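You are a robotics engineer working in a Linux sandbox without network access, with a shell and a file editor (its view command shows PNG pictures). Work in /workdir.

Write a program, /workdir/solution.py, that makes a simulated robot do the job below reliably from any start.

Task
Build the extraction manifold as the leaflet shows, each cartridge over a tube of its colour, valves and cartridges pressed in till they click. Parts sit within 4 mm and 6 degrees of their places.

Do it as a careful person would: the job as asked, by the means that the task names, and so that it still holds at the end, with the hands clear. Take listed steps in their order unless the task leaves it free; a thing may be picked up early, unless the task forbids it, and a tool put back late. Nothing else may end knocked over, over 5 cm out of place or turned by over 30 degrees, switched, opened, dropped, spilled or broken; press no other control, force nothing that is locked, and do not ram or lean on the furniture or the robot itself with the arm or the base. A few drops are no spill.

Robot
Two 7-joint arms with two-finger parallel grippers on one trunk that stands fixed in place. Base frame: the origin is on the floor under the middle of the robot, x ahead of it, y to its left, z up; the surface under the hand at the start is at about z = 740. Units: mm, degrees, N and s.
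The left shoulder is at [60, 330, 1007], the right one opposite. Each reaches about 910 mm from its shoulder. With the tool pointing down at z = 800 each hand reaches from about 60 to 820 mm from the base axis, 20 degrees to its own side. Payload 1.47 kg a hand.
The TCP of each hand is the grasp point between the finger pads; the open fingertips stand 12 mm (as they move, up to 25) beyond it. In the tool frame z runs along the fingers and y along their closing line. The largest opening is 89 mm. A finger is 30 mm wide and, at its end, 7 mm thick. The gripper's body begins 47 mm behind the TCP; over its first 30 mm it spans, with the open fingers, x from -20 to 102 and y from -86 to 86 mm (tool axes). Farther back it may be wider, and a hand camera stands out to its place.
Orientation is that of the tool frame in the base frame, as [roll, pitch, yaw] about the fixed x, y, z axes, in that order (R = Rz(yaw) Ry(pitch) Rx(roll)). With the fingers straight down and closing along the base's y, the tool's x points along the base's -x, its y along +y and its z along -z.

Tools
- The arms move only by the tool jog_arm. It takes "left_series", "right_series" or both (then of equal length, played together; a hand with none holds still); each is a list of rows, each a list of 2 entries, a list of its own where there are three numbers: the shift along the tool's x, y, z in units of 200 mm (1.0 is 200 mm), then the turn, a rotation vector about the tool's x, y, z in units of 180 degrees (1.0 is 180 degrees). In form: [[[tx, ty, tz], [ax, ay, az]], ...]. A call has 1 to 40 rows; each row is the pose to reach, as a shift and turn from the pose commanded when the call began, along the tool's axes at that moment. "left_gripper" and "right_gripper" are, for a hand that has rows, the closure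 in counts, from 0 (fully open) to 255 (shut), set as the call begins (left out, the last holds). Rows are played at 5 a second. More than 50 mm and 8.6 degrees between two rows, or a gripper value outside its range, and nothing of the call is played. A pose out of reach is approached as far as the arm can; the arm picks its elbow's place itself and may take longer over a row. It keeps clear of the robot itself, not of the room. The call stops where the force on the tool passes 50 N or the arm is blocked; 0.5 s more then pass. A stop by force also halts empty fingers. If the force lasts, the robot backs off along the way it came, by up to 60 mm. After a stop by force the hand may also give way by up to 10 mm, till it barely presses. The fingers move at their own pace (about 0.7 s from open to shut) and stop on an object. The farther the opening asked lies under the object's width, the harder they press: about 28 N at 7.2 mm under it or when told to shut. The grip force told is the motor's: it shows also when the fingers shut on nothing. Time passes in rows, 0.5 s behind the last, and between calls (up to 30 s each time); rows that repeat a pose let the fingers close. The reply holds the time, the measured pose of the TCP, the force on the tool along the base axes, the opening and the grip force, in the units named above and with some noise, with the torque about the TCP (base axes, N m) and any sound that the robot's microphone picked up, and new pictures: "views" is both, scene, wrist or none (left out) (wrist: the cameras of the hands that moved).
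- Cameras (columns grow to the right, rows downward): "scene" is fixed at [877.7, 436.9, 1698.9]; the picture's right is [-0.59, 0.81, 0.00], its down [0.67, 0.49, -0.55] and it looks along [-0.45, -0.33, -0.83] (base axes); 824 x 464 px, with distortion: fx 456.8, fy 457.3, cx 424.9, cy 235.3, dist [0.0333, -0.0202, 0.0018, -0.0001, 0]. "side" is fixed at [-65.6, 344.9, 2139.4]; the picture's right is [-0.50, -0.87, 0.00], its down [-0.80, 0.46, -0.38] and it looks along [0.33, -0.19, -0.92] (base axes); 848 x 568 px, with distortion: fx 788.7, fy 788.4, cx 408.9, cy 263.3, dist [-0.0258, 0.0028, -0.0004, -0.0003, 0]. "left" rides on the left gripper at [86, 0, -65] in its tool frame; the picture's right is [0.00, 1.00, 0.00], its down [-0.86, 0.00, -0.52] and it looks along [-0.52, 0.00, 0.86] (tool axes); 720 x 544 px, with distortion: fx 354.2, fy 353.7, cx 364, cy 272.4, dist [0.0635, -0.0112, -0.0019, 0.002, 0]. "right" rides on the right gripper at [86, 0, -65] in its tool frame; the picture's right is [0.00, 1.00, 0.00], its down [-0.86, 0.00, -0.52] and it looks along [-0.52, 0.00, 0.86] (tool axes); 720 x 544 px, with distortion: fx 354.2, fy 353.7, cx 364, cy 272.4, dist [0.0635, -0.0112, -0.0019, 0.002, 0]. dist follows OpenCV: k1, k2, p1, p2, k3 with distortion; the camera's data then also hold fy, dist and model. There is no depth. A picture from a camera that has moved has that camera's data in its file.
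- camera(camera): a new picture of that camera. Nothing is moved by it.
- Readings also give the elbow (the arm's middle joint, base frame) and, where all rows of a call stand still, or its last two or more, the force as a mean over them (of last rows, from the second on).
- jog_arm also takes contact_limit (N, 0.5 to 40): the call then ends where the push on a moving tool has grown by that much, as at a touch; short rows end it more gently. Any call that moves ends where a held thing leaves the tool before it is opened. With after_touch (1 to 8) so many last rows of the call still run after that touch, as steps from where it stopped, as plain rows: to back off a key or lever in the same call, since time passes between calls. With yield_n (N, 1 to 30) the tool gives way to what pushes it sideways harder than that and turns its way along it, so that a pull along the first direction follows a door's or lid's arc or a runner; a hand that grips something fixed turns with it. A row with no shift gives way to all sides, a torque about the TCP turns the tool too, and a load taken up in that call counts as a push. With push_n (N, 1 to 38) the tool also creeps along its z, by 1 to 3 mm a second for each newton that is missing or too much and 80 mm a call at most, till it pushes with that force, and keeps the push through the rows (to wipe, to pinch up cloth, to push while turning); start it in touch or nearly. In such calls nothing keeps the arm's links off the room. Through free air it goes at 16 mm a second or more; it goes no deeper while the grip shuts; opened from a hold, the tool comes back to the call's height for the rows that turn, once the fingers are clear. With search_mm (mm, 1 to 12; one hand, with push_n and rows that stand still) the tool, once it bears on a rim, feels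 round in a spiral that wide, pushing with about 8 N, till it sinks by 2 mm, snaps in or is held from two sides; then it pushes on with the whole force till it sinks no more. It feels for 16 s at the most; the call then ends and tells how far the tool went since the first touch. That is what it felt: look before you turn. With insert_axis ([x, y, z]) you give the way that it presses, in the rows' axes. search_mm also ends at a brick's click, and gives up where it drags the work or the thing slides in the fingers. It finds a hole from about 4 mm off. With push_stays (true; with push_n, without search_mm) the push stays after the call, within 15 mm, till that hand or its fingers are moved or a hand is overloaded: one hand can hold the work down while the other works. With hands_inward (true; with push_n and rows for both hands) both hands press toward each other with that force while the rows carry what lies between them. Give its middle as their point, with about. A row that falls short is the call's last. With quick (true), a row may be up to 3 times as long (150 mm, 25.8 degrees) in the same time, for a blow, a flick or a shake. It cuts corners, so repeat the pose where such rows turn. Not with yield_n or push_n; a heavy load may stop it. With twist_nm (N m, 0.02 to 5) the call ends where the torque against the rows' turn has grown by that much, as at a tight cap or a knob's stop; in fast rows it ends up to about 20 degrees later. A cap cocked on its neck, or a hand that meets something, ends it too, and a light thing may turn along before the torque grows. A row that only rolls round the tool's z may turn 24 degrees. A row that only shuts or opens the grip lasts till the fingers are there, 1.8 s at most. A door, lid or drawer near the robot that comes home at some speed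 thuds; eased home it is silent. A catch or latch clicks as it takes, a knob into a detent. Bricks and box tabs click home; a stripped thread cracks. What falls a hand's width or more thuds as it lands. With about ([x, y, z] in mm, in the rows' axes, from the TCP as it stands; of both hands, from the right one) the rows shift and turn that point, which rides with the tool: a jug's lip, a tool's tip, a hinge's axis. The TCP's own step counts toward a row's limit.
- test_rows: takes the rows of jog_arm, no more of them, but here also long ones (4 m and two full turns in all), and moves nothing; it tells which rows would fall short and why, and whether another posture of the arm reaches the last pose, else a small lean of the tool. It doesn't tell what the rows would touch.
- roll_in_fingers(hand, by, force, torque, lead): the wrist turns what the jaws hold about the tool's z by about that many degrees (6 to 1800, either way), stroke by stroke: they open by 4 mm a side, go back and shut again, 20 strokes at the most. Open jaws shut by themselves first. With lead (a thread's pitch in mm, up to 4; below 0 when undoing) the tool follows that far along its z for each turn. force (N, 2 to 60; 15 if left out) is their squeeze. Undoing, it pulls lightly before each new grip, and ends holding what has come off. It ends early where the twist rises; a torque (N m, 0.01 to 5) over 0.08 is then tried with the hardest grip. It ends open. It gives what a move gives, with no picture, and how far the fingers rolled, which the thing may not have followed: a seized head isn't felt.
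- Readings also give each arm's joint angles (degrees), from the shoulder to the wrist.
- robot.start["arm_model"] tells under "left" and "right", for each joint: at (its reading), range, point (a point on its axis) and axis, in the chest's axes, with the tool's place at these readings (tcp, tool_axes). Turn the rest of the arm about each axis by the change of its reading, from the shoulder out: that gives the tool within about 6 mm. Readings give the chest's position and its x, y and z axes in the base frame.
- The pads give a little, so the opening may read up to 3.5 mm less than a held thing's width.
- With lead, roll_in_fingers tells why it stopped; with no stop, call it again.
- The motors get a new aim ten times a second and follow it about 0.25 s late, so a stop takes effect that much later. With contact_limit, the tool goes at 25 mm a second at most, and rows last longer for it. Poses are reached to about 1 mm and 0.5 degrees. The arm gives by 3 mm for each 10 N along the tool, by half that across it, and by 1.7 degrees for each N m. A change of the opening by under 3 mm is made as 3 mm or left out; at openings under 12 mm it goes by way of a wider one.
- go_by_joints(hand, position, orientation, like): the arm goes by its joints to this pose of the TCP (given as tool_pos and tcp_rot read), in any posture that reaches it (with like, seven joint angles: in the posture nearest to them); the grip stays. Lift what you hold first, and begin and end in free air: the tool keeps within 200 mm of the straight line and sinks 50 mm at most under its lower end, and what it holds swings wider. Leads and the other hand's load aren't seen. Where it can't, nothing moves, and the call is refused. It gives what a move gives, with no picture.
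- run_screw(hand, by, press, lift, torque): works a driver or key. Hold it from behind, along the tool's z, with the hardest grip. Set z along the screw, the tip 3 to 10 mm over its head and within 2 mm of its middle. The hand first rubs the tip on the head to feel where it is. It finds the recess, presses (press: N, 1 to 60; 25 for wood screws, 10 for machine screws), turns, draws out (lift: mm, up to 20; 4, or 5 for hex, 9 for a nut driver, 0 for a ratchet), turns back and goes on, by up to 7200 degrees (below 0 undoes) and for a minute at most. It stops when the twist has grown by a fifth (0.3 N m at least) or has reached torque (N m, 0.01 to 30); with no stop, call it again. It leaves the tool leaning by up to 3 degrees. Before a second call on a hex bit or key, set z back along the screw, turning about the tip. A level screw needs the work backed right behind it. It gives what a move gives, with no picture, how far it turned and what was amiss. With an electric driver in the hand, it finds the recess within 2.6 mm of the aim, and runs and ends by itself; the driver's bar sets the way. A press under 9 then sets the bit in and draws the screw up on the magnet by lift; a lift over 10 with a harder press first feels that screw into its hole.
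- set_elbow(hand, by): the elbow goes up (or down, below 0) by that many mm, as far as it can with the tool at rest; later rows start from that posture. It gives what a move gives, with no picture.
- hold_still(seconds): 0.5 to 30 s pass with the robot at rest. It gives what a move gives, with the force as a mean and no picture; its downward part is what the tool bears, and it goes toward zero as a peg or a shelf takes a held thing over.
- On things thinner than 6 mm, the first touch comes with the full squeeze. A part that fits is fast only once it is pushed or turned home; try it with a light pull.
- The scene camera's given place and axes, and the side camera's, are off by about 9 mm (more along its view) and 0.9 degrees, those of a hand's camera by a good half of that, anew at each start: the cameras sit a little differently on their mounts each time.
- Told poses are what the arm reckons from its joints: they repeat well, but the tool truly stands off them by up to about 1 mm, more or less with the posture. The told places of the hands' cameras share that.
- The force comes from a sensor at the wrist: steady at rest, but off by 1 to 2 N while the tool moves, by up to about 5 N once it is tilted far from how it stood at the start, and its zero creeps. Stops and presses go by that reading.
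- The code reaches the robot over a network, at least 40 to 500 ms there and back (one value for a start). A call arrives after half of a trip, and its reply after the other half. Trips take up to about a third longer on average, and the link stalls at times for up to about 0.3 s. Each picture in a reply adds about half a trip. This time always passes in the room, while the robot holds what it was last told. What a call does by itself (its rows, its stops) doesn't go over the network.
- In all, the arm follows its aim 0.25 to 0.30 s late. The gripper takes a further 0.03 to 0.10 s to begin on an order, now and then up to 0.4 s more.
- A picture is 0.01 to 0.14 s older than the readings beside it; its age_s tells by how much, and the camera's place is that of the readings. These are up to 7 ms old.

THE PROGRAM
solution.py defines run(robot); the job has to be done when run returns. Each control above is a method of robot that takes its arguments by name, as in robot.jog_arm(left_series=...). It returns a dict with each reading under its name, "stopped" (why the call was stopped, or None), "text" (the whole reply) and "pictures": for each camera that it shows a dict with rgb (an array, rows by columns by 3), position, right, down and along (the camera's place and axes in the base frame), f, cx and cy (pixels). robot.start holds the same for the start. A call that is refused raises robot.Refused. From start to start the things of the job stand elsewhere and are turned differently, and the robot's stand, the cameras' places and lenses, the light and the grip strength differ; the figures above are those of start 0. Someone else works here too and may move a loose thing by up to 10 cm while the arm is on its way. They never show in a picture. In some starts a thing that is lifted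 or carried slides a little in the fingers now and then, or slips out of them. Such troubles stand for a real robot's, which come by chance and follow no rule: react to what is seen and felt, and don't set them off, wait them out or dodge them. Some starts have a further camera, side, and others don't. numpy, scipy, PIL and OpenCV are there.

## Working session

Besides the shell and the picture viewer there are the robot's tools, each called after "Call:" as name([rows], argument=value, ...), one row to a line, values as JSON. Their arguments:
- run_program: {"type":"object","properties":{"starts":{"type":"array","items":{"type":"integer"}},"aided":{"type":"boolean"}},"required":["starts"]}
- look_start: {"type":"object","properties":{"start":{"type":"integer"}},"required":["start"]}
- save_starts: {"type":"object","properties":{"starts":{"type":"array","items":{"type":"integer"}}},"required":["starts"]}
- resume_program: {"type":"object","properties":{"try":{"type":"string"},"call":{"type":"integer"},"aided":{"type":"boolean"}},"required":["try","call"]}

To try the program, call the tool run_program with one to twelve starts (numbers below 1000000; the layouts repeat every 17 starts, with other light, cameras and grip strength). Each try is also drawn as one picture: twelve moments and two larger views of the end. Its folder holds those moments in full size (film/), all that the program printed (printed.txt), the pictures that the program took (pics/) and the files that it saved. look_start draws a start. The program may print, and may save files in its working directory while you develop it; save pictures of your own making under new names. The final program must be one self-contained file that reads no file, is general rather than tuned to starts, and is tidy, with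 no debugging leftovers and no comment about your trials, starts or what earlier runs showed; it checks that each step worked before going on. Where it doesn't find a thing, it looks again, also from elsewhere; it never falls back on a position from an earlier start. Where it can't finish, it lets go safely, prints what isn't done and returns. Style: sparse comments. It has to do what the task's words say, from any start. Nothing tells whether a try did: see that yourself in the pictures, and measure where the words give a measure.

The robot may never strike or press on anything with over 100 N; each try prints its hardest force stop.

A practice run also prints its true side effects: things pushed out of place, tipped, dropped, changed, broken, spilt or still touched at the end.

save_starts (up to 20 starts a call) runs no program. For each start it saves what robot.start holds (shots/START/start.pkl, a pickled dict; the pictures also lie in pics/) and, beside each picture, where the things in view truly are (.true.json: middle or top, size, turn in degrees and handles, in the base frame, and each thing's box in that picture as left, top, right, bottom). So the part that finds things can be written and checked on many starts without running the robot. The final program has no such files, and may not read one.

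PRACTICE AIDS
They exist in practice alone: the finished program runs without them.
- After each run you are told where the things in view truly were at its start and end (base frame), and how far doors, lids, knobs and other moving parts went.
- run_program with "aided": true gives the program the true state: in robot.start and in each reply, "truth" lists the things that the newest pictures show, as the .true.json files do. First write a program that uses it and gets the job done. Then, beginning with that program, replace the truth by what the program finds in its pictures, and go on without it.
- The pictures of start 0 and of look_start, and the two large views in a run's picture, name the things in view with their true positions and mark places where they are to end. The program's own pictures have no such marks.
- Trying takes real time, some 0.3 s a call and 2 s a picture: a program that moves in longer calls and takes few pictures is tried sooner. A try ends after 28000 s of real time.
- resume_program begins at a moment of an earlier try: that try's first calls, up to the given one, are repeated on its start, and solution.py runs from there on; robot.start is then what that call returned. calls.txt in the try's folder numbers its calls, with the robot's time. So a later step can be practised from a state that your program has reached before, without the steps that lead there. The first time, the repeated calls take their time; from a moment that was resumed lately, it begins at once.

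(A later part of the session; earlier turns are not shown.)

```bash
cd /workdir && cat src/e_arm.py src/f_bench.py
```

```text
# ---------------------------------------------------------------- arms

CLUTTER = span(2000, 2000, (0, TABLE + 115))
GIVE_ALONG, GIVE_ACROSS, GIVE_OUTWARD = 0.3, 0.15, 0.2


class Setback(Exception):
    """A step that did not work out and may be tried again."""


class Chain:
    """Kinematics of one arm."""

    def __init__(self, model, chest):
        self.at, self.limits = np.array(model["at"]), np.array(model["range"])
        self.points, self.axes = chest(model["point"]), unit(model["axis"]) @ chest.R.T
        self.tool = chest @ Pose(model["tcp"], Rotation.from_matrix(np.array(model["tool_axes"]).T).as_matrix())
        self.shoulder = self.points[0]

    def forward(self, q):
        R, t = np.eye(3), np.zeros(3)
        points, axes = np.zeros((2, 7, 3))
        for i in range(7):
            points[i], axes[i] = R @ self.points[i] + t, R @ self.axes[i]
            R = R @ turn(self.axes[i], q[i] - self.at[i])
            t = points[i] - R @ self.points[i]
        return Pose(t, R) @ self.tool, points, axes

    def solve(self, pose, q):
        """Joint angles near q, with the same swivel, that are well within their limits; or None."""
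        q, free = np.array(q, float), [0, 1, 3, 4, 5, 6]
        for _ in range(25):
            tool, points, axes = self.forward(q)
            error = np.r_[pose.p - tool.p, 200 * np.radians(rotvec(pose.R @ tool.R.T))]
            if length(error) < 0.1:
                q[6] = wrap(q[6])
                margin = np.minimum(q - self.limits[:, 0], self.limits[:, 1] - q).min()
                return q if margin > 8 and q[3] > 28 else None
            J = np.c_[cross(axes, tool.p - points), 200 * axes][free].T
            step = np.degrees(J.T @ np.linalg.solve(J @ J.T + 25 * np.eye(6), error))
            q[free] += step * min(1.0, 30 / np.abs(step).max())
        return None

    def postures(self, pose):
        """Elbow-up joint angles for a pose, the most upright first."""
        wrist = pose.p - 250 * pose.R[:, 2] - self.shoulder
        reach = np.hypot(*wrist[:2])
        for swivel in (0, 25, -25, 50, -50) if reach < 800 else ():
            q = np.array([heading(wrist) * self.axes[0, 2] - swivel, (reach - 480) / 4.5, swivel,
                          np.clip(225 - reach / 4, 45, 170), 0, 70, 0])
            twist = self.forward(q)[0].R.T @ pose.R
            q[6] = heading((twist[0, 0] + twist[1, 1], twist[1, 0] - twist[0, 1]))
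            q = self.solve(pose, q * np.r_[np.ones(6), np.sign(self.axes[6] @ self.tool.R[:, 2])])
            if q is not None:
                yield q

    def reaches(self, *poses):
        """Whether the poses can be reached one from the other."""
        return any(all(self.solve(pose, q) is not None for pose in poses[1:]) for q in self.postures(poses[0]))


@functools.lru_cache(None)
def gripper_skin(width):
    boxes = gripper(width)
    return np.vstack([box.skin(8) for box in boxes[:8]] + [box.skin(18) for box in boxes[8:]])


class Arm:
    """One arm with its camera. `load` is what it holds, in the tool frame."""

    def __init__(self, robot, side, bench):
        self.robot, self.side, self.bench = robot, side, bench
        chest = Pose(robot.start["chest position"], np.array(robot.start["chest axes"]).T)
        self.chain = Chain(robot.start["arm_model"][side], chest)
        self.sign = 1 if side == "left" else -1
        self.home = Pose((330, self.sign * 540, 1090), downward(self.sign * 120))
        self.mount, self.other = np.zeros(6), None
        self.load, self.grasp, self.clicked = None, None, False
        self.read(robot.start)

    def read(self, reply):
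        R = Rotation.from_euler("xyz", reply[f"{self.side}_tcp_rot"], degrees=True).as_matrix()
        self.reply, self.pose = reply, Pose(reply[f"{self.side}_tool_pos"], R)
        self.width, self.force = reply[f"{self.side}_width"], np.array(reply[f"{self.side}_ft_force"])
        self.joints = np.array(reply[f"{self.side}_joint angles"])
        self.clicked |= "snap" in str(reply.get("heard"))

    def command(self, name, **arguments):
        reply = getattr(self.robot, name)(**arguments)
        self.read(reply)
        self.other.read(reply)
        for arm in (self, self.other):
            if arm.load and arm.width < 5:
                lost, arm.load = arm.load, None
                raise Setback(f"the {lost} slipped out of the {arm.side} hand")

    def boxes(self):
        return [box.moved(self.pose) for box in gripper(self.width)]

    def held(self):
        return self.load.at(self.pose @ self.load.pose)

    def holds(self, thing):
        self.load = thing.at(self.pose.inverse() @ thing.pose)

    def carrying(self, pose):
        """The hand's pose that puts the load at the given one."""
        return pose @ self.load.pose.inverse()

    def awkwardness(self, pose):
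        """Least where the camera stands on the far side of the hand."""
        return pose.R[:, 0] @ (self.chain.shoulder - pose.p)

    def skin(self, width=None):
        points = gripper_skin(round(self.width if width is None else width))
        return np.vstack([points, self.load.pose(self.load.shape.points)]) if self.load else points

    def play(self, rows, width=None, **options):
        """Plays shifts and turns (tool axes); tells whether the move was stopped."""
        options[f"{self.side}_series"] = [[(shift / 200).tolist(), (twist / 180).tolist()] for shift, twist in rows]
        if width is not None:
            options[f"{self.side}_gripper"] = int(np.clip(round((89.5 - width) / 0.353), 0, 255))
        self.command("jog_arm", **options)
        return bool(self.reply["stopped"])

    def nudge(self, shift=0 * Z, twist=0 * Z, step=35.0, rest=0, **options):
        """Shifts and turns the aim in a straight line (base axes)."""
        count = int(max(1, np.ceil(length(shift) / step), np.ceil(length(twist) / 8)))
        rows = [(shift @ self.pose.R * k / count, twist @ self.pose.R * k / count) for k in range(1, count + 1)]
        return self.play(rows + rows[-1:] * rest, **options)

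    def jog(self, pose, **options):
        stopped = self.nudge(pose.p - self.pose.p, rotvec(pose.R @ self.pose.R.T), **options)
        if "contact_limit" not in options and length(pose.p - self.pose.p) > 6:
            raise Setback(f"the {self.side} hand fell short of its aim")
        return stopped

    def feel(self, pose, limit=4.0, step=5.0):
        """Moves slowly toward a pose until it touches something; returns the way that is left."""
        self.jog(pose, step=max(step, length(pose.p - self.pose.p) / 38), contact_limit=limit)
        return length(pose.p - self.pose.p)

    def grip(self, thing, widths):
        self.nudge(width=0, rest=4)
        if not widths[0] < self.width < widths[1]:
            raise Setback(f"the {self.side} hand did not get hold of the {thing}")
        self.holds(thing)

    def open(self, width):
        self.load = None
        self.nudge(width=width, rest=2)

    def look(self):
        self.nudge(views="wrist", width=None if self.load else 89, rest=4 * (not self.load and self.width < 80))
        return View(self.reply["pictures"][self.side], self.mount, self.boxes()[:8])

    def obstacles(self):
        return [CLUTTER, *self.bench.boxes(), *self.other.boxes(), *(self.other.held().boxes() if self.other.load else [])]

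    def above(self, pose, width=None):
        """The lowest pose straight above this one that stands in free air."""
        points, boxes, rise = pose(self.skin(width)), [CLUTTER, *self.bench.boxes()], 0.0
        while (room := clearance(points + rise * Z, boxes, 30).min()) < 27 and rise < 400:
            rise += 29 - room
        return pose + rise * Z

    def rise(self):
        pose = self.above(self.pose)
        if pose.p[2] > self.pose.p[2] + 6:
            self.jog(pose)

    def sweeps_free(self, q0, q1):
        points, count = self.skin()[::3], 3 + int(np.abs(q1 - q0) @ (1.5, 1, 1, 1, 1, 1, 0.5) / 6)
        path = np.array([self.chain.forward(q)[0](points) for q in np.linspace(q0, q1, count)])
        room = clearance(path, self.obstacles(), 20).min(1)
        return room[-1] > 0 and room.min() > min(18, room[0] - 3, room[-1] - 3)

    def routes(self, goal):
        """Ways to the goal as lists of pose and joint angles, the most direct first."""
        def raised(pose, near, z):
            high = pose + (z - pose.p[2]) * Z
            return [(high, self.chain.solve(high, near))] if z > pose.p[2] + 15 else []

        low = min(self.pose.p[2], goal.p[2])
        home = [(self.home, q) for q in itertools.islice(self.chain.postures(self.home), 1)]
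        for detour, q, level in itertools.product(([], home), list(self.chain.postures(goal))[:3], (0, 40, 90, 150, 220)):
            route = raised(self.pose, self.joints, low + level) + detour + raised(goal, q, low + level) + [(goal, q)]
            joints = [self.joints] + [q for _, q in route]
            if all(q is not None for q in joints) and all(map(self.sweeps_free, joints, joints[1:])):
                yield route

    def glide(self, q):
        """Follows in rows the way that the joints would take."""
        for part in np.split(np.linspace(self.joints, q, 61)[1:], 2):
            poses = [self.pose.inverse() @ self.chain.forward(angles)[0] for angles in part]
            self.play([(pose.p, rotvec(pose.R)) for pose in poses])

    def travel(self, goal):
        """Goes to a pose in free air by the joints."""
        self.rise()
        route = next(self.routes(goal), None)
        if route is None:
            raise Setback(f"the {self.side} arm has no free way")
        for pose, q in route:
            angles = Rotation.from_matrix(pose.R).as_euler("xyz", degrees=True)
            try:
                self.command("go_by_joints", hand=self.side, position=pose.p.tolist(),
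                             orientation=angles.tolist(), like=q.tolist())
            except self.robot.Refused:
                self.glide(q)
                self.jog(pose)
            if length(pose.p - self.pose.p) > 6:
                raise Setback(f"the {self.side} arm was stopped on its way")

    def park(self):
        if length(self.pose.p - self.home.p) > 10:
            self.travel(self.home)

    def viewpoints(self, points, distance, slant, boxes):
        """Free poses that show the points, the clearest first."""
        middle = (points.min(0) + points.max(0)) / 2
        inward, options = heading(self.chain.shoulder - middle), []
        for farther, pitch, yaw in itertools.product((0, 50, 110), (0, 20, 40), range(-135, 136, 45)):
            R = downward(inward + yaw, pitch - LENS_TILT)
            eye = middle - (distance + farther) * (R @ LENS.R[:, 2])
            hidden = np.mean(np.any([box.hides(eye, points) for box in boxes], 0))
            options.append((300 * hidden + farther + 0.1 * abs(yaw) + 1.5 * abs(pitch - slant), Pose(eye - R @ LENS.p, R)))
        for _, pose in sorted(options, key=lambda option: option[0]):
            if clearance(pose(self.skin()), self.obstacles(), 30).min() > 22 and self.chain.reaches(pose):
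                yield pose

    def views_of(self, points, distance=230, slant=10, boxes=(), count=2):
        """Pictures of the points from different sides."""
        self.other.park()
        views, sights = [], []
        for pose in self.viewpoints(points, distance, slant, boxes):
            sight = pose.R @ LENS.R[:, 2]
            if len(views) < count and all(sight @ other < 0.93 for other in sights):
                self.travel(pose)
                views.append(self.look())
                sights.append(sight)
            if len(views) == count:
                break
        return views
# ---------------------------------------------------------------- the bench and the grasps

FOOT = {RACK: 11.0, LID: 88.0}
TOP = {TUBE: 100.0, VALVE: 152.5, CARTRIDGE: 218.5}


class Step(collections.namedtuple("Step", "shape colour x y")):
    def __str__(self):
        return str(Thing(self.shape, None, self.colour))

    def place(self):
        """Where the part belongs, in the tank's frame."""
        if self.shape in FOOT:
            return Pose(FOOT[self.shape] * Z)
        return Pose((self.x, self.y, TOP[self.shape]), downward(90))


PORTS = [(colour, x, y) for y in (24.0, -24.0) for colour, x in COLUMNS.items()]
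STAGES = [[Step(RACK, GREY, 0, 0)], [Step(TUBE, *port) for port in PORTS], [Step(LID, GREY, 0, 0)],
          [Step(VALVE, GREEN, x, y) for _, x, y in PORTS], [Step(CARTRIDGE, *port) for port in PORTS]]


class Bench:
    """What is known of the things. `parts` holds what has been added to the tank, by step."""

    def __init__(self):
        self.standing, self.loose, self.parts = [], [], {}
        self.tank = self.front = None
        self.failed = []

    def manifold(self):
        return [self.tank, *self.parts.values()] if self.tank else []

    def scene(self):
        return self.standing + self.manifold()

    def boxes(self, but=None):
        return solids(thing for thing in self.scene() + self.loose if thing is not but)

    def get(self, shape):
        return next((thing for thing in self.scene() if thing.shape is shape), None)

    def has(self, shape):
        return any(step.shape is shape for step in self.parts)

    def remove(self, thing):
        for group in (self.standing, self.loose):
            group[:] = [other for other in group if other is not thing]

    def update(self, thing, views):
        """Corrects the place of a standing thing, or by it that of the manifold; returns how far it has moved."""
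        whole = thing in self.manifold()
        others = [other for other in self.scene()
                  if other is not thing and not (whole and other.shape in (*TANKS, RACK, TUBE))]
        found = find_again(thing, views, others)
        if found is None:
            raise Setback(f"the {thing} is not to be seen")
        change = found.pose @ thing.pose.inverse()
        moved = length(change(thing.points()) - thing.points()).max()
        for part in self.manifold() if whole else [thing]:
            part.pose = change @ part.pose
        return moved

    def update_manifold(self, views):
        return self.update(self.get(LID) if self.has(LID) else self.tank, views)

    def wanted(self):
        return (VALVE, CARTRIDGE) if self.has(LID) else (VALVE, CARTRIDGE, TUBE)

    def update_loose(self, views, near, radius):
        found = find_rods(self.wanted(), views, self.scene(), near, radius)
        self.loose = [old for old in self.loose if not any(overlap(old, new) for new in found)] + found
        return found

    def spots(self):
        return plan((self.front + 190, 110), (190, 480), 20, TABLE).reshape(-1, 3)

    def free_spots(self, near, room):
        """Bare places on the bench, the nearest first."""
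        spots = self.spots()
        gaps = np.minimum(*(clearance(spots + height * Z, self.boxes()) for height in (5, 100)))
        spots, gaps = spots[gaps > room], gaps[gaps > room]
        return spots[np.argsort(length(spots - near) - 4 * np.minimum(gaps, room + 30))]

    def failures(self, pose):
        """How often a grasp like this one has failed."""
        return sum(length(pose.p - other.p) < 4 and np.trace(pose.R.T @ other.R) > 2.95 for other in self.failed)


class Grasp:
    def __init__(self, arm, pose, opening, final):
        self.arm, self.pose, self.opening, self.final = arm, pose, round(opening), final

    def room(self, boxes, shift=0 * Z):
        return clearance(self.pose(gripper_skin(self.opening)) + shift, boxes, 10).min()

    def reachable(self):
        return self.arm.chain.reaches(self.pose, self.arm.above(self.pose, self.opening))


def pinch(arm, rod, yaw, lean, aside, gap, final=False):
    """A grasp of a lying rod; `yaw` counts from its axis and `aside` from its middle."""
    yaw += heading(rod.pose.R[:, 2])
    R, ahead = downward(yaw, lean), turn(Z, yaw)[:, 0]
    middle = rod.pose(rod.shape.length / 2 * Z) + aside * ahead
    offsets = rod.points() - middle
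    extent = offsets[np.abs(offsets @ ahead) < 20] @ R[:, 1]
    tip = middle + R[:, 1] * (extent.max() + extent.min()) / 2 + ahead * np.clip(0.6 * lean, -12, 12)
    tip[2] = TABLE + 1.2 + 15 * abs(R[2, 0])
    shut = min(np.ptp(extent), rod.shape.length)
    return Grasp(arm, Pose(tip - fingertip(shut) * R[:, 2], R), np.ptp(extent) + 2 * gap, final)


def handover_pinch(arm, rod, gap):
    return pinch(arm, rod, 180, 0, rod.shape.length / 2 - rod.shape.across, gap, final=True)


def pinches(arm, rod):
    """All sorts of grasps of a lying rod, each with its cost."""
    for quarter, skew, lean, aside, gap in itertools.product(
            range(4), range(-40, 41, 8), (0, -15, 15, -30, 30), (0, -5, 5, -10, 10), (5, 2.5)):
        lengthwise = quarter % 2
        sway = rod.shape.length / 2 * abs(np.sin(np.radians(skew)))
        if not lengthwise or (abs(skew) < 30 and sway + abs(aside) < 13):
            cost = (0.15 * abs(skew)) ** 2 + 0.3 * abs(lean) + (0.4 + 0.3 * lengthwise) * abs(aside) + 3 * lengthwise + 5 - gap
            yield cost, (arm, rod, 90 * quarter + skew, lean, aside, gap)


def grasp_lying(rod, arms, bench):
    """The grasp for the handover if there is room for it, else the best grasp to fetch the rod out."""
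    boxes = [box for box in bench.boxes(but=rod) if box.distance(rod.pose.p) < 330]
    for arm, (gap, room) in itertools.product(arms, ((8, 5), (5, 2))):
        grasp = handover_pinch(arm, rod, gap)
        if arm.side == "right" and grasp.room(boxes) > room and bench.failures(grasp.pose) < 2 and grasp.reachable():
            return grasp
    best, least, beyond = None, np.inf, set()
    options = [(cost + 0.01 * length(rod.pose.p - arm.chain.shoulder), terms) for arm in arms for cost, terms in pinches(arm, rod)]
    for cost, terms in sorted(options, key=lambda option: option[0]):
        if cost > least:
            break
        grasp = pinch(*terms)
        if grasp.opening > 88 or terms[:4] in beyond:
            continue
        room = grasp.room(boxes)
        cost += 8 * max(0.0, 3 - room) + 15 * bench.failures(grasp.pose)
        if room > -1 and cost < least:
            if grasp.reachable():
                best, least = grasp, cost
            else:
                beyond.add(terms[:4])
    return best


def grasp_upright(rod, arms, bench):
    """A grasp from above, by the first of the arms that reaches."""
    for arm in arms:
        yaws = ([rod.pose.yaw + 180] if rod.shape.tap and arm.side == "left" else
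                heading(arm.chain.shoulder - rod.pose.p) + np.array([0, 45, -45, 90, -90]))
        for yaw in yaws:
            pose = Pose(rod.pose.p + (fingertip(16) - rod.shape.depth) * Z, downward(yaw))
            grasp = Grasp(arm, pose, 2 * rod.shape.radius + 14, arm.side == "left")
            if grasp.room(bench.boxes(but=rod)) > 2 and bench.failures(pose) < 2 and grasp.reachable():
                return grasp
    return None
```

```bash
cd /workdir && sed -n 1,270p src/g_job.py
```

```text
# ---------------------------------------------------------------- the job

OVERVIEW = {"left": ((300, 450, 0, 20), (300, 150, 0, 20), (600, 150, 180, 0), (600, 450, 180, 0)),
            "right": ((300, -300, 0, 20), (330, -20, 0, 20), (600, -20, 180, 0), (600, -300, 180, 0))}
CALIBRATION = ((240, 180, 0), (240, 90, 0), (260, 0, 40), (260, -90, 40), (240, -90, 5))
OFFER = Pose((0, 0, 200), frame(Y - Z, -Y - Z))


def spiral(pitch, rings):
    return np.vstack([0 * Z] + [k * pitch * spokes(6 * k, k / 2) for k in range(1, rings + 1)])


def lean(rod):
    return np.degrees(np.arccos(min(1.0, -rod.pose.R[2, 2])))


def fault(found, rod, clicked):
    if found.support < 0.25:
        return "missing"
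    if lean(found) > 3.5 and rod.shape is not TUBE:
        return "leaning"
    if found.tip[2] > rod.tip[2] + 3.5 or not clicked:
        return "not home"
    if rod.shape.tap and abs(wrap(found.pose.yaw - rod.pose.yaw)) > 3.5:
        return "turned"
    return None


def offer_axes(hand):
    return frame(hand.R[:, 0], -hand.R[:, 2])


def offer_views(hand, top):
    return [Pose(top, offer_axes(hand)) @ Pose(-55 * Z, turn(Z, roll)) for roll in (-35, 35)]


class Job:
    def __init__(self, robot):
        self.robot, self.bench = robot, Bench()
        self.left, self.right = self.arms = [Arm(robot, side, self.bench) for side in ("left", "right")]
        self.left.other, self.right.other = self.right, self.left
        self.surveys, self.faults, self.unclicked = 0, {}, set()

    # looking

    def overview(self):
        shift, views = spiral(30, 1)[self.surveys % 7], []
        self.surveys += 1
        for arm in self.arms:
            arm.other.park()
            for x, y, yaw, pitch in OVERVIEW[arm.side]:
                R = downward(yaw, pitch - LENS_TILT)
                pose = Pose(shift + (x, y, 1160) - R @ LENS.p, R)
                arm.travel(arm.above(pose))
                views.append(arm.look())
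            if not arm.mount.any():
                views += self.calibrate(arm, views[-4:])
        return views

    def calibrate(self, arm, views):
        stand = find_by_dots(LOW_STAND, views)
        if stand is None:
            raise Setback("the valve stand is not to be seen")
        close = []
        for distance, yaw, pitch in CALIBRATION:
            R = downward(arm.sign * yaw, pitch - LENS_TILT)
            pose = Pose(stand.pose(20 * Z) - R @ LENS(distance * Z), R)
            if arm.chain.reaches(pose):
                arm.travel(pose)
                close.append(arm.look())
        if calibrate(views + close, [stand]) < 18:
            arm.mount[:] = 0
            raise Setback(f"the {arm.side} camera could not be calibrated")
        return close

    def survey(self):
        """Finds all things afresh."""
        bench, views = self.bench, self.overview()
        high = [view for view in views if view.pose.p[2] > 1100]
        if bench.tank:
            bench.update_manifold(high)
        taken = [thing.shape.name for thing in (*bench.manifold(), self.left.load) if thing]
        standing = []
        for shape in (LOW_STAND, HIGH_STAND, HIGH_STAND, LID, RACK, TANK, LEAFLET):
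            if shape.name not in taken:
                area = ((760, 200), (140, 330)) if shape is LEAFLET else ()
                standing.append(find_standing(shape, high, standing + bench.manifold(), *area))
                if standing[-1] is None:
                    raise Setback(f"the {shape.name} is not to be seen")
        bench.tank = bench.tank or standing.pop(-2)
        bench.standing, bench.front = standing, bench.front or standing[0].pose.p[0] - 40
        bench.loose = find_rods(bench.wanted(), views, bench.scene())

    def inspect(self, thing, distance=300):
        """Looks closely at a standing thing, following it if it was moved."""
        for _ in range(3):
            top = thing.pose(span(*thing.shape.half, (thing.shape.top - 1, thing.shape.top)).skin(60))
            if self.bench.update(thing, self.left.views_of(top, distance)) < 15:
                return
        raise Setback(f"the {thing} is not where it was")

    def inspect_rod(self, rod, arm):
        """Looks closely at a loose rod and around it; returns the rod as it is found now."""
        bench = self.bench
        shown = rod.points()[rod.shape.points[:, 2] < (28 if rod.upright else 99)]
        views = arm.views_of(shown, 230, 40 if rod.upright else 10, screens(bench.scene()))
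        for stand in bench.standing:
            if stand.shape in (LOW_STAND, HIGH_STAND) and clearance(rod.pose.p[None], stand.boxes())[0] < 60:
                with contextlib.suppress(Setback):
                    bench.update(stand, views)
        bench.remove(rod)
        found = bench.update_loose(views, rod.mark, 125)
        return next((new for new in found if (new.shape, new.colour) == (rod.shape, rod.colour)
                     and length(new.mark - rod.mark) < 12), None)

    def aim(self, place, offset=0 * Z):
        """Looks at the manifold from over the load's place, given in the tank's frame; returns the picture."""
        arm, bench = self.left, self.bench
        for _ in range(3):
            arm.travel(arm.above(arm.carrying(bench.tank.pose @ place)) @ Pose(offset))
            view = arm.look()
            if bench.update_manifold([view.without(screens([arm.held()]))]) < 10:
                return view
        raise Setback("the tank is not where it was")

    # taking and putting

    def pick(self, grasp, thing, widths):
        arm, bench = grasp.arm, self.bench
        arm.other.park()
        hover = arm.above(grasp.pose, grasp.opening)
        bench.failed.append(grasp.pose)
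        arm.travel(hover)
        arm.jog(grasp.pose + min(hover.p[2] - grasp.pose.p[2], 110) * Z, width=grasp.opening, rest=2)
        boxes = bench.boxes(but=thing)
        shifts = sorted(spiral(1.2, 2), key=lambda shift: 0.2 * length(shift) - grasp.room(boxes, shift))
        for shift in (0 * Z, *shifts[:2]):
            if arm.feel(grasp.pose + shift, 5) < 3.5:
                break
            arm.nudge(8 * Z)
        else:
            raise Setback(f"something is in the way of the {thing}")
        if arm.reply["stopped"]:
            arm.nudge(0.8 * Z)
        arm.grip(thing, widths)
        arm.grasp = grasp
        bench.failed.pop()
        bench.remove(thing)
        if thing.shape not in FOOT and not thing.upright:
            self.draw_out(arm)
        arm.rise()

    def draw_out(self, arm):
        """Takes the load from under any overhang before it is lifted."""
        points = np.vstack([arm.pose(arm.skin()) + height * Z for height in (3, 20, 40)])
        boxes = [box for box in self.bench.boxes() if box.distance(arm.pose.p) < 150]
        shift = max(spiral(2, 5), key=lambda shift: clearance(points + shift, boxes, 2.0).min() - 0.1 * length(shift))
        if shift.any():
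            arm.nudge(shift + 3 * Z, step=2)

    def lower(self, arm, goal, rim, pitch=1.5):
        """Lowers the load through an opening `rim` above its place, trying round about if it lands on the rim."""
        for offset in spiral(pitch, 2):
            arm.jog(goal + offset + (rim + 5) * Z)
            if arm.feel(goal + offset - 4 * Z, 5) < 4 + rim / 2:
                return
            arm.nudge(5 * Z)
        raise Setback(f"the {arm.load} does not go in")

    def let_go(self, arm, spread=9):
        thing = arm.held()
        arm.open(min(arm.width + spread, 89))
        arm.rise()
        return thing

    def handy(self, place, load, yaws):
        """The place turned by one of the yaws, so that the left hand reaches it."""
        options = [Pose(place.p, turn(Z, yaw) @ place.R) for yaw in yaws]
        tools = [self.bench.tank.pose @ option @ load.inverse() for option in options]
        for tool, option in sorted(zip(tools, options), key=lambda pair: self.left.awkwardness(pair[0])):
            if self.left.chain.reaches(tool, tool + 110 * Z):
                return option
        raise Setback("the tank is out of reach")

    def lay_down(self, arm):
        """Sets the load down as it was taken, on a bare place where it can be taken in the right way."""
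        bench, grasp, shape = self.bench, arm.grasp, arm.load.shape
        was, plate = arm.load.at(grasp.pose @ arm.load.pose), shape in FOOT
        middle, boxes = was.points().mean(0) * (1, 1, 0) + TABLE * Z, bench.boxes()
        spots = bench.free_spots(middle, 115 if plate else shape.length / 2 + 25)
        for spot, yaw in itertools.product(spots, (0, 45, -45, 90, -90, 135, -135, 180)):
            change = Pose(spot, turn(Z, yaw)) @ Pose(-middle)
            thing, down = was.at(change @ was.pose), Grasp(arm, change @ grasp.pose, grasp.opening, False)
            up = down if plate else handover_pinch(self.right, thing, 8)
            near = 300 < length((spot - up.arm.chain.shoulder)[:2]) < 660
            if near and min(down.room(boxes), up.room(boxes)) > 9 and down.reachable() and up.reachable():
                arm.travel(arm.above(down.pose))
                arm.jog(down.pose + 30 * Z)
                arm.feel(down.pose - 4 * Z)
                self.let_go(arm)
                return (bench.standing if plate else bench.loose).append(thing)
        raise Setback(f"there is no room for the {was}")

    def stand_up(self, arm):
        """Stands the load in the free hole that is nearest to the left arm."""
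        bench, shape = self.bench, arm.load.shape
        holes = [(hole, stand) for stand in bench.standing if stand.shape is (LOW_STAND if shape is VALVE else HIGH_STAND)
                 for hole in stand.places() if all(length((rod.pose.p - hole)[:2]) > 25 for rod in bench.loose)]
        for hole, stand in sorted(holes, key=lambda pair: length(pair[0] - self.left.chain.shoulder)):
            top = lowest_top(shape, hole)
            hand = downward(heading(arm.chain.shoulder - hole))
            goal = arm.carrying(Pose(top, frame(-Z, hand @ arm.load.pose.R[:, 0])))
            if arm.chain.reaches(goal, arm.above(goal)):
                arm.travel(arm.above(goal))
                before = stand.pose
                bench.update(stand, [arm.look()])
                self.lower(arm, stand.pose @ before.inverse() @ goal, hole[2] - top[2] + shape.length)
                return bench.loose.append(self.let_go(arm))
        raise Setback(f"there is no free hole for the {arm.load}")

    def put_away(self, arm):
        along_fingers = arm.load.shape not in FOOT and arm.load.pose.R[2, 2] > 0.8
        (self.stand_up if along_fingers else self.lay_down)(arm)

    # rack and lid

    def put_plate(self, step):
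        arm, bench, shape = self.left, self.bench, step.shape
        if not arm.load:
            thing = bench.get(shape)
            self.inspect(bench.tank)
            self.inspect(thing)
            poses = [thing.pose @ Pose((0, 0, shape.top + 5 + fingertip(14)), downward(yaw)) for yaw in (90, -90)]
            grasps = [Grasp(arm, pose, 44, True) for pose in sorted(poses, key=arm.awkwardness)]
            grasp = next((grasp for grasp in grasps if grasp.reachable()), None)
            if grasp is None:
                raise Setback(f"the {thing} is out of reach")
            self.pick(grasp, thing, (9, 17))
        place = self.handy(step.place(), arm.load.pose, (0, 180))
        view = self.aim(place, (-60, 0, -135))
        arm.holds(fit(arm.held(), [view], (2, 0.5, 2, 0.5, 2, 2), axes=arm.pose.R))
        goal = arm.carrying(bench.tank.pose @ place)
        arm.travel(arm.above(goal))
        self.lower(arm, goal, TANK.top - FOOT[shape])
        bench.parts[step] = Thing(shape, bench.tank.pose @ step.place())
        bench.tank.shape = FILLED_TANK
        self.let_go(arm, 30)

    # rods

    def choose(self, step):
        rods = [rod for rod in self.bench.loose if (rod.shape, rod.colour) == (step.shape, step.colour)]
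        if step.shape is TUBE:
            return sorted(rods, key=lambda rod: length(rod.pose.p - self.left.chain.shoulder) - 1000 * rod.upright)
        return sorted(rods, key=lambda rod: -clearance(rod.points(), self.bench.boxes(but=rod), 60).min())

    def grasp_for(self, rod, arms):
        return (grasp_upright if rod.upright else grasp_lying)(rod, arms, self.bench)

    def fetch(self, step):
        """Ends with the left hand holding the step's rod from above."""
        for _ in range(6):
            grasps = ((rod, self.grasp_for(rod, self.arms)) for rod in self.choose(step))
            rod, grasp = next(((rod, grasp) for rod, grasp in grasps if grasp), (None, None))
            if rod is None:
                raise Setback(f"no {step} is to be had")
            rod = self.inspect_rod(rod, grasp.arm)
            grasp = rod and (self.grasp_for(rod, [grasp.arm]) or self.grasp_for(rod, self.arms))
            if not grasp:
                continue
```

```bash
cd /workdir && sed -n 271,545p src/g_job.py
```

```text
            self.pick(grasp, rod, (8, 90))
            if grasp.final:
                return self.hand_over() if grasp.arm is self.right else None
            self.put_away(grasp.arm)
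        raise Setback(f"no {step} could be taken")

    def offer(self):
        """The right hand's pose for the handover: over bare bench, against which the rod shows well."""
        left, right = self.arms
        top = OFFER(right.load.pose.p)
        sights = [top - eye for eye in (view(LENS.p) for view in offer_views(OFFER, top))] + [-Z]
        behind = np.array([top + sight * (z - top[2]) / sight[2] for sight in sights for z in (5, 45, 120)])
        spots = self.bench.spots()
        spots = spots[spots[:, 0] > self.bench.front + 20]
        gaps = clearance(spots[:, None] + behind, self.bench.boxes(), 45).min(1)
        for spot in spots[np.argsort(length(spots[:, :2] - (400, -60)) - 12 * gaps)]:
            hand, views = OFFER + spot, offer_views(OFFER, top + spot)
            if (all(arm.chain.reaches(pose) and arm.above(pose).p[2] == pose.p[2]
                    for arm, pose in ((right, hand), (left, views[0]), (left, views[1])))):
                return hand
        raise Setback("there is no room for the handover")

    def hand_over(self):
        left, right = self.arms
        right.travel(self.offer())
        rod, axes, views = right.held(), offer_axes(right.pose), []
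        for pose in offer_views(right.pose, rod.pose.p):
            left.travel(pose)
            views.append(left.look())
        rod = measure_offered(rod, views, right.boxes(), axes)
        if rod.support < 0.4:
            raise Setback(f"the right hand does not hold the {rod} as it should")
        right.holds(rod)
        rod = rod if rod.shape.tap else rod.at(Pose(rod.pose.p, frame(rod.pose.R[:, 2], axes[:, 0])))
        grip = rod.pose @ Pose((rod.shape.depth - fingertip(14)) * Z)
        left.travel(grip @ Pose(-45 * Z))
        left.jog(grip @ Pose(-22 * Z), width=36, rest=3)
        if left.feel(grip) > 4:
            raise Setback(f"the left hand cannot get at the {rod}")
        left.grip(rod, (8, 23))
        right.open(right.width + 24)
        right.nudge(-70 * right.pose.R[:, 2])
        left.nudge(-40 * left.pose.R[:, 2])
        right.park()

    def gauge(self, place):
        """Finds how the left hand holds its rod, from a touch of its tip on the bench and a picture."""
        arm, bench = self.left, self.bench
        for spot in bench.free_spots(bench.tank.pose.p, 60):
            goal = arm.carrying(Pose(spot + arm.load.shape.length * Z, bench.tank.pose.R @ place.R))
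            if clearance(goal(arm.skin()), bench.boxes(), 30).min() > 25 and arm.chain.reaches(goal, arm.above(goal)):
                break
        else:
            raise Setback("there is no bare place on the bench")
        arm.travel(arm.above(goal))
        arm.jog(goal + 25 * Z)
        arm.feel(goal - 25 * Z, 3, step=2)
        rod = arm.held()
        arm.holds(rod.at(rod.pose + (TABLE - rod.tip[2]) * Z))
        arm.nudge(25 * Z)
        view = arm.look()
        rod = measure_held(arm.held(), view, arm.pose.R)
        arm.holds(rod)
        if rod.support < 0.35 or (rod.shape.tap and arm.load.pose.R[0, 0] < 0.5):
            self.stand_up(arm)
            raise Setback(f"the left hand did not hold the {rod} as it should")

    def bear(self, goal, push, zero):
        """One step toward pressing down with that force, with the hand kept over its goal."""
        arm = self.left
        force = arm.force - zero
        more = np.clip(push - force[2], -18, 8)
        outward = unit((arm.pose.p - arm.chain.shoulder) * (1, 1, 0))
        aside = (goal.p - arm.pose.p + GIVE_ACROSS * force) * (1, 1, 0) - GIVE_OUTWARD * more * outward
        arm.nudge(aside - GIVE_ALONG * more * Z, 0.7 * rotvec(goal.R @ arm.pose.R.T), rest=1)
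        return (arm.force - zero)[2]

    def press(self, goal):
        """Presses down until it clicks or nothing gives; returns how far above the goal the hand stayed."""
        arm = self.left
        arm.jog(goal + 12 * Z, rest=1)
        zero, arm.clicked = arm.force, False
        arm.feel(goal, 3, step=1)
        for _ in range(14):
            push, height = self.bear(goal, 46, zero), arm.pose.p[2] - goal.p[2]
            if arm.clicked or push > 43 or height < -5 or (push > 20 and height > 6):
                break
        for _ in range(4):
            if self.bear(goal, 1, zero) < 6:
                break
        return height

    def press_top(self, top):
        """Presses a rod home with the ends of the shut fingers; tells whether it clicked."""
        arm = self.left
        goal = self.over(top) + fingertip(0) * Z
        arm.travel(arm.above(goal, 0))
        arm.nudge(width=0, rest=4)
        self.press(goal)
        arm.rise()
        return arm.clicked

    def over(self, top):
        """The left hand's pose at the top of a rod on the lid, with the closing line along the lid."""
        place = self.handy(Pose(self.bench.tank.pose.local(top), downward(90)), Pose(), (0, 180))
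        return self.bench.tank.pose @ place

    def trim(self, seat):
        """Turns the held valve's tap to where it belongs."""
        arm = self.left
        view, rod = arm.look(), arm.held()
        rod = measure_slide(rod.at(rod.pose + (seat.p[2] - rod.pose.p[2]) * Z), view, arm.pose.R)
        error = wrap(seat.yaw - rod.pose.yaw)
        if 1.5 < abs(error) < 30:
            arm.jog(turned(arm.pose, turn(Z, error), seat.p))

    def put_tube(self, step):
        arm, bench = self.left, self.bench
        arm.load.pose.R = np.eye(3)
        place = self.handy(step.place(), arm.load.pose, (0, 180))
        view, rack = self.aim(place), bench.get(RACK)
        rack.pose = fit_standing(rack, [view], bench.tank.boxes()[:4] + arm.held().boxes(), 1, reaches=(3, 2, 1.5, 1)).pose
        seat = rack.pose @ (place - FOOT[RACK] * Z)
        self.lower(arm, arm.carrying(seat), RACK.top - 4)
        bench.parts[step] = Thing(TUBE, seat, step.colour)
        self.let_go(arm, 7)

    def plug_in(self, step):
        arm, bench = self.left, self.bench
        place = self.handy(step.place(), Pose(arm.load.pose.p), (0,) if step.shape.tap else (0, 180))
        for offset in spiral(1.5, 1):
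            self.gauge(place)
            view, rod = self.aim(place), arm.held()
            if length(measure_slide(rod, view, arm.pose.R).mark - rod.mark) > 1.2:
                continue
            seat = bench.tank.pose @ place
            height = self.press(arm.carrying(seat) + offset)
            if arm.clicked or height < 6:
                break
            arm.nudge(10 * Z)
        else:
            raise Setback(f"the {step} does not go in")
        bench.parts[step] = Thing(step.shape, seat, step.colour)
        if not arm.clicked:
            self.unclicked.add(step)
        if step.shape.tap:
            self.trim(seat)
        self.let_go(arm, 7)

    # checking

    def check(self, steps):
        """Looks at the rods of these steps and notes their faults; returns them as they are found."""
        bench, found = self.bench, {}
        views = self.left.views_of(np.array([bench.parts[step].mark for step in steps]), 210, 40, count=3)
        bench.update_manifold(views)
        for step in steps:
            rod = bench.parts[step]
            others = [other for other in bench.parts.values() if other is not rod and other.shape is not RACK]
            found[step] = measure_seated(rod, views, screens(others))
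            self.faults[step] = fault(found[step], rod, step not in self.unclicked)
        return found

    def audit(self, steps):
        """Mends what is amiss with the rods of these steps, or takes a step back if its rod lies elsewhere."""
        bench, found = self.bench, self.check(steps)
        for _ in range(3):
            flawed = [step for step in steps if self.faults[step] not in (None, "missing") and step.shape is not TUBE]
            if not flawed:
                break
            for step in flawed:
                rod = bench.parts[step]
                if self.faults[step] != "not home":
                    self.straighten(found[step], rod)
                elif self.press_top(np.r_[found[step].pose.p[:2], rod.pose.p[2]]):
                    self.unclicked.discard(step)
            found = self.check(steps)
        missing = [step for step in steps if self.faults[step] == "missing"]
        if missing:
            self.survey()
        for step in filter(self.choose, missing):
            del bench.parts[step]

    def straighten(self, found, rod):
        arm = self.left
        seat = rod.pose if rod.shape.tap else self.over(rod.pose.p)
        found = found if rod.shape.tap else found.at(Pose(found.pose.p, frame(found.pose.R[:, 2], seat.R[:, 0])))
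        grip = found.pose @ Pose((rod.shape.depth - fingertip(14)) * Z)
        arm.travel(arm.above(grip, 30))
        arm.jog(grip @ Pose(-20 * Z), width=30, rest=4)
        if arm.feel(grip) < 4:
            arm.grip(found, (8, 23))
            goal = arm.carrying(seat + (found.pose.p[2] - seat.p[2]) * Z)
            for _ in range(2):
                arm.jog(goal, step=2)
        arm.open(30)
        arm.rise()

    # the whole

    def recover(self):
        """Draws the hands back; the right one sets down what it holds."""
        left, right = self.arms
        for arm in self.arms:
            if not arm.load:
                arm.open(min(max(arm.width, 24) + 6, 89))
        if left.load and right.load:
            right.open(right.width + 24)
        if length(left.pose.p - right.pose.p) < 130:
            for arm in self.arms[::1 if right.load else -1]:
                arm.nudge(-60 * arm.pose.R[:, 2])
        for arm in self.arms:
            arm.rise()
        if right.load:
            left.park()
            self.put_away(right)

    def persist(self, action, *arguments):
        """Carries an action out, looking at everything afresh after each setback."""
        for tries in range(6):
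            try:
                if tries:
                    self.recover()
                if tries or not self.bench.tank:
                    self.survey()
                action(*arguments)
                return True
            except (Setback, self.robot.Refused) as setback:
                print("Setback:", setback)
        return False

    def put(self, step):
        if step in self.bench.parts:
            return
        if step.shape in FOOT:
            self.put_plate(step)
            return
        if not self.left.load:
            self.fetch(step)
        (self.put_tube if step.shape is TUBE else self.plug_in)(step)

    def build(self):
        for stage in STAGES:
            for _ in range(3):
                if not all(self.persist(self.put, step) for step in stage):
                    return
                if len(stage) > 1:
                    self.persist(self.audit, stage)
                if all(step in self.bench.parts for step in stage):
                    break
            else:
                return
        self.persist(self.check, STAGES[3])

    def clear(self):
        for arm in self.arms:
            if arm.load:
                self.put_away(arm)
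            arm.park()

    def report(self):
        for step in itertools.chain(*STAGES):
            flaw = self.faults.get(step) if step in self.bench.parts else "not put in"
            if flaw:
                print(f"Not done: the {step} is {flaw}")


def run(robot):
    job = Job(robot)
    job.build()
    job.persist(job.clear)
    job.report()
```

```bash
cd /workdir && cat dev/wrap.py dev/hooks.py dev/replay.py dev/brief.sh build.py dev/track.py dev/fake.py; nproc
```

```text
OPT = globals().get('OPT', {})
import pickle, time as _time, traceback, sys as _sys, os as _os
np.set_printoptions(precision=1, suppress=True, linewidth=220)
LOG = open('log.txt', 'w', buffering=1); CALLS = [0]; TRUTH = {}
def log(*a): print('  #', *a, file=LOG)
def pack(reply):
    r = dict(reply)
    r['pictures'] = {k: {**p, 'rgb': cv2.imencode('.png', p['rgb'][..., ::-1], [cv2.IMWRITE_PNG_COMPRESSION, 1])[1]} for k, p in (reply.get('pictures') or {}).items() if k in ('left', 'right', 'scene')}
    return r
def unpack(r):
    return {**r, 'pictures': {k: {**p, 'rgb': cv2.imdecode(p['rgb'], 1)[..., ::-1].copy()} for k, p in r['pictures'].items()}}
def records(path):
    out = []
    with open(path, 'rb') as f:
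        while True:
            try: out.append(pickle.load(f))
            except EOFError: return out
class EndOfTape(BaseException): pass
class Recorder:
    def __init__(s, robot, tape=None, out='rec.pkl'):
        s.robot, s.tape, s.out = robot, tape or [], open(out, 'wb')
        s.Refused = robot.Refused if robot else type('Refused', (Exception,), {})
        first = s.tape.pop(0) if s.tape else ('start', {}, pack(robot.start))
        pickle.dump(first, s.out); s.start = unpack(first[2])
    def __getattr__(s, name):
        def call(**kw):
            CALLS[0] += 1
            if s.tape:
                n, _, r = s.tape.pop(0)
                if n != name: log('TAPE MISMATCH', n, name); raise EndOfTape
            elif s.robot is None: raise EndOfTape
            else:
                try: r = pack(getattr(s.robot, name)(**kw))
                except s.Refused as e: r = str(e)
            pickle.dump((name, kw, r), s.out); s.out.flush()
            f = _sys._getframe(1); stack = []
            while f:
                if f.f_code.co_name not in ('nudge', 'play', 'command', 'run', 'persist', 'build', 'put', '<module>', 'plain_run', 'logged', '<genexpr>', '<listcomp>') and 'self' in f.f_locals: stack.append(f.f_code.co_name)
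                f = f.f_back
            side = kw.get('hand') or ('left' if 'left_series' in kw else 'right')
            if isinstance(r, str):
                print(CALLS[0], '>'.join(stack[::-1]), 'REFUSED', r[:200], file=LOG); raise s.Refused(r)
            extra = [l[:70] for l in r['text'].split('\n') if not l.startswith(('left', 'right', 'chest', 'time', 'picture', 'truth')) and 'changed by as much' not in l and l.strip()]
            print(CALLS[0], '>'.join(stack[::-1][-4:]), side[0], np.array(r[side + '_tool_pos']), 'F', np.array(r[side + '_ft_force']), 'w', r[side + '_width'],
                  'PIC' if r['pictures'] else '', 'touch' if 'changed by as much' in r['text'] else '', *extra, file=LOG)
            if r.get('truth'): TRUTH['now'] = r['truth']
            return unpack(r)
        return call
_print = print
def print(*a, **k):
    _print(*a, **k)
    if 'file' not in k:
        _print('>>>', *a, file=LOG); SETBACKS[0] += 1
        if SETBACKS[0] >= OPT.get('stop', 99): raise RuntimeError('dev stop')
SETBACKS = [0]
if _os.path.exists('/workdir/dev/hooks.py'): exec(open('/workdir/dev/hooks.py').read())
STATE = {}
SHAPES = {s.name: s for s in (LEAFLET, LOW_STAND, HIGH_STAND, LID, RACK, TANK, VALVE, CARTRIDGE, TUBE)}
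def save_state(job):
    b = job.bench; pk = lambda t: (t.shape.name, t.pose.p, t.pose.R, t.colour)
    out = {k: [pk(t) for t in getattr(b, k)] for k in ('standing', 'loose')}
    out['built'] = [pk(t) for t in b.manifold()]
    out.update(front=b.front, mounts=[a.mount for a in job.arms], surveys=job.surveys, calls=CALLS[0])
    pickle.dump(out, open(f'state{CALLS[0]}.pkl', 'wb')); log('state', CALLS[0])
def load_state(job, st):
    un = lambda k: [Thing(SHAPES[n], Pose(p, R), c) for n, p, R, c in st[k]]
    b = job.bench; b.standing, b.loose = un('standing'), un('loose'); b.tank, *rest = un('built')
    for t in rest:
        b.parts[min((s for s in itertools.chain(*STAGES) if s.shape is t.shape), key=lambda s: length(b.tank.pose(s.place().p) - t.pose.p))] = t
    if rest: b.tank.shape = FILLED_TANK
    b.front, job.surveys = st['front'], st['surveys']
    for a, m in zip(job.arms, st['mounts']): a.mount[:] = m
if 'Job' in globals():
    _init, _persist = Job.__init__, Job.persist
    def _new_init(self, robot):
        _init(self, robot)
        if STATE: load_state(self, STATE)
    def _new_persist(job, action, *args):
        arg = args[0] if args else None
        if isinstance(arg, Step) and arg in job.bench.parts: return True
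        if STATE and isinstance(arg, list) and CALLS[0] == STATE['calls'] and (not OPT.get('audit') or len(job.bench.parts) != {TUBE: 7, VALVE: 14, CARTRIDGE: 20}[arg[0].shape]): return True
        if job.bench.tank: save_state(job)
        if isinstance(arg, Step) and len(job.bench.parts) >= OPT.get('upto', 99): raise RuntimeError('dev upto')
        return _persist(job, action, *args)
    Job.__init__, Job.persist = _new_init, _new_persist
plain_run = run
def run(robot):
    tape = None
    if REPLAY and REPLAY.count(':') == 1:
        path, n = REPLAY.split(':'); tape = records(f'/workdir/runs/{path}/rec.pkl')[:int(n) + 1]
    elif REPLAY:
        path, _, n = REPLAY.split(':'); STATE.update(pickle.load(open(f'/workdir/runs/{path}/state{n}.pkl', 'rb'))); CALLS[0] = int(n)
        pickle.dump(STATE, open('state_first.pkl', 'wb'))
    t0 = _time.time()
    try: plain_run(Recorder(robot, tape))
    except Exception: _print(traceback.format_exc()[-300:]); traceback.print_exc(file=LOG)
    _print('calls', CALLS[0], 'real %.0f cpu %.0f' % (_time.time() - t0, _time.process_time()))
def near_truth(name, p):
    ts = [t for t in TRUTH.get('now', []) if name in t['name']]
    return min(ts, key=lambda t: length(np.array(t['centre']) - p)) if ts else None
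def describe(t):
    if t is None: return 'None'
    if isinstance(t.shape, Rod):
        c = t.pose((3.5, 0, 17.5) if t.shape is VALVE else (0, 0, t.shape.length / 2)); s = f'{t} {c} ax {t.pose.R[:, 2].round(2).tolist()} x {t.pose.R[:, 0].round(2).tolist()}'
    else:
        c = t.pose((0, -15, 56.5) if t.shape in TANKS else (0, 0, (t.shape.knob or 0) / 2)); s = f'{t} {c} yaw {t.pose.yaw:.1f}'
    tr = near_truth(t.shape.name, c)
    if tr and length(np.array(tr['centre']) - c) < 25: s += f" TRUE err {c - tr['centre']} yaw {tr['yaw']} tilt {tr['tilt']}"
    return s + f' sup {t.support:.2f}/{t.seen}'
def trace(owner, name, show):
    f = getattr(owner, name) if owner else globals()[name]
    def logged(*a, **k):
        r = f(*a, **k)
        try: log(name, show(r, *a))
        except Exception as e: log(name, 'hook failed', repr(e))
        return r
    setattr(owner, name, logged) if owner else globals().__setitem__(name, logged)
trace(None, 'calibrate', lambda r, v, t: f'{r} {v[0].mount.round(2).tolist()}')
trace(None, 'find_again', lambda r, t, *a: describe(r) + (f' moved {r.pose.p - t.pose.p}' if r else ''))
trace(None, 'measure_offered', lambda r, t, v, b, axes: describe(r) + f' shift {(r.pose.p - t.pose.p) @ axes} roll {heading(r.pose.R[:, 0] @ axes):.0f} tilt {np.degrees(r.pose.R[:, 2] @ axes)[:2]}')
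trace(None, 'measure_held', lambda r, t, v, axes: describe(r) + f' tipshift {(r.pose(r.shape.length * Z) - t.pose(r.shape.length * Z)) @ axes} roll {heading(r.pose.R[:, 0] @ axes):.1f} tilt {np.degrees(r.pose.R[:, 2] @ axes)[:2]}')
trace(Job, 'inspect_rod', lambda r, *a: describe(r))
trace(Job, 'survey', lambda r, s, *a: ' '.join(f'{t}{t.pose.p[:2].round().astype(int).tolist()}{t.support:.2f}' for t in s.bench.standing + s.bench.loose))
trace(Job, 'grasp_for', lambda g, s, rod, *a: g and f'{rod} {g.arm.side} final {g.final} open {g.opening} yaw {wrap(heading(-g.pose.R[:, 0]) - heading(rod.pose.R[:, 2])):.0f} lean {np.degrees(np.arccos(-g.pose.R[2, 2].clip(-1, 1))):.0f} room {g.room(s.bench.boxes(but=rod)):.1f}')
trace(None, 'measure_slide', lambda r, t, v, axes: f'mark {(r.mark - t.mark) @ axes} roll {wrap(r.pose.yaw - t.pose.yaw):.1f} yaw {wrap(r.pose.yaw + 90):.1f} ' + describe(r).split('] ')[-1])
trace(None, 'measure_seated', lambda r, t, *a: f'{r} dz {r.tip[2] - t.tip[2]:.1f} lean {lean(r):.1f} roll {wrap(r.pose.yaw - t.pose.yaw):.1f} yaw {wrap(r.pose.yaw + 90):.1f} ' + describe(r).split('TRUE')[-1])
trace(Job, 'press', lambda r, s, goal, *a: f'height {r:.1f} click {s.left.clicked} goal {goal.p}')
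trace(Job, 'put', lambda r, s, step: '=' * 20 + describe(s.bench.parts[step]))
"""exec this, then job = replay(RUN, first_state_call or None, last_call): replays a tape offline with the current src."""
import os, sys, glob
exec(open('/workdir/dev/lab.py').read()); lab_records = records
def tape_of(name):
    """call number -> record"""
    rec = lab_records(name); f = glob.glob(f'/workdir/runs/{name}*/state_first.pkl')
    return dict(enumerate(rec, pickle.load(open(f[0], 'rb'))['calls'] if f else 0))
def replay(name, first=0, last=99999, out='/workdir/tmp/replay'):
    global REPLAY
    os.makedirs(out, exist_ok=True); os.chdir(out); REPLAY = None
    if 'Recorder' not in globals(): exec(open('/workdir/dev/wrap.py').read(), globals())
    T = tape_of(name); CALLS[0] = first; STATE.clear()
    if first: STATE.update(pickle.load(open((glob.glob(f'/workdir/runs/{name}*/state{first}.pkl') + glob.glob(f'/workdir/runs/{name}*/state_first.pkl'))[0], 'rb')))
    tape = [T[k] for k in sorted(T) if first <= k <= last]
    tape[0] = ('start', {}, {**T[min(T)][2], **tape[0][2]})
    job = Job(Recorder(None, tape, '/dev/null'))
    try: job.build()
    except EndOfTape: pass
    except Exception: traceback.print_exc()
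    os.chdir('/workdir'); job.M = {a.side: a.mount for a in job.arms}; job.T = T; return job
exec(open('/workdir/dev/capture.py').read())
#!/bin/bash
# brief.sh RUN : the notable lines of a log
grep -E "^  #|^>>>|heard|REFUSED|stopped|Error|File" /workdir/runs/$1*/log.txt | grep -vE "find_again (stand|valve stand|lid|tank) .*moved \[ ?-?0\.[0-9]? +-?0\.|# state" | sed -E 's/ ax \[[^]]*\] x \[[^]]*\]//; s/ +/ /g; s/^ # //' | cut -c1-${2:-170}
import glob, sys
src = '\n\n'.join(open(f).read() for f in sorted(glob.glob('/workdir/src/*.py')))
if len(sys.argv) > 1:
    args = sys.argv[2:]
    replay = [a for a in args if ':' in a]
    for a in args:
        if a.endswith('.py'): src += '\n\n' + open(a).read()
    src += '\n\nOPT = %r\n' % {a.split('=')[0]: int(a.split('=')[1]) for a in args if '=' in a}
    src += '\n\nREPLAY = %r\n' % (replay[0] if replay else None) + open('/workdir/dev/wrap.py').read()
open('/workdir/solution.py', 'w').write(src)
"""track.py RUN name first last: truth of a thing relative to the nearest hand"""
exec(open('/workdir/dev/replay.py').read())
run,name,a,b=sys.argv[1:5]; T=tape_of(run); last=None
for k in range(int(a),int(b)+1):
    if k not in T or isinstance(T[k][2],str): continue
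    r=T[k][2]; best=None
    for side in ('left','right'):
        tool=tool_of(r,side); t=true_of(r,name,tool.p)
        if t and (best is None or length(tool.p-t['centre'])<best[0]): best=(length(tool.p-t['centre']),side,tool,t)
    if best:
        _,side,tool,t=best; key=(t['centre'],t['yaw'],t['tilt'])
        if key!=last: print(k,T[k][0][:3],'t',r['time'],side[0],t['centre'],'yaw',t['yaw'],'tilt',t['tilt'],'in tool',tool.local(np.array(t['centre'])).round(1),'relyaw %.0f'%wrap(t['yaw']-tool.yaw),'w',r[side+'_width'],r[side+'_grip_force'],r.get('heard') or '')
        last=key
class FakeRobot:
    class Refused(Exception): pass
    def __init__(s, i): s.start = pickle.load(open(f'/workdir/shots/{i}/start.pkl', 'rb'))
def fake_world(i):
    V, M, S = load_all(i); b = Bench(); r = FakeRobot(i)
    b.standing = [t for t in S if t.shape in (LOW_STAND, HIGH_STAND, LEAFLET)]; tank = next(t for t in S if t.shape is TANK)
    b.tank = tank; b.parts = {STAGES[2][0]: Thing(LID, tank.pose + 88 * Z)}; b.loose = [t for t in load_rods(i) if t.shape is not TUBE]; b.front = b.get(LOW_STAND).pose.p[0] - 40
    L, R = Arm(r, 'left', b), Arm(r, 'right', b); L.other, R.other = R, L
    return b, L, R
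2
```

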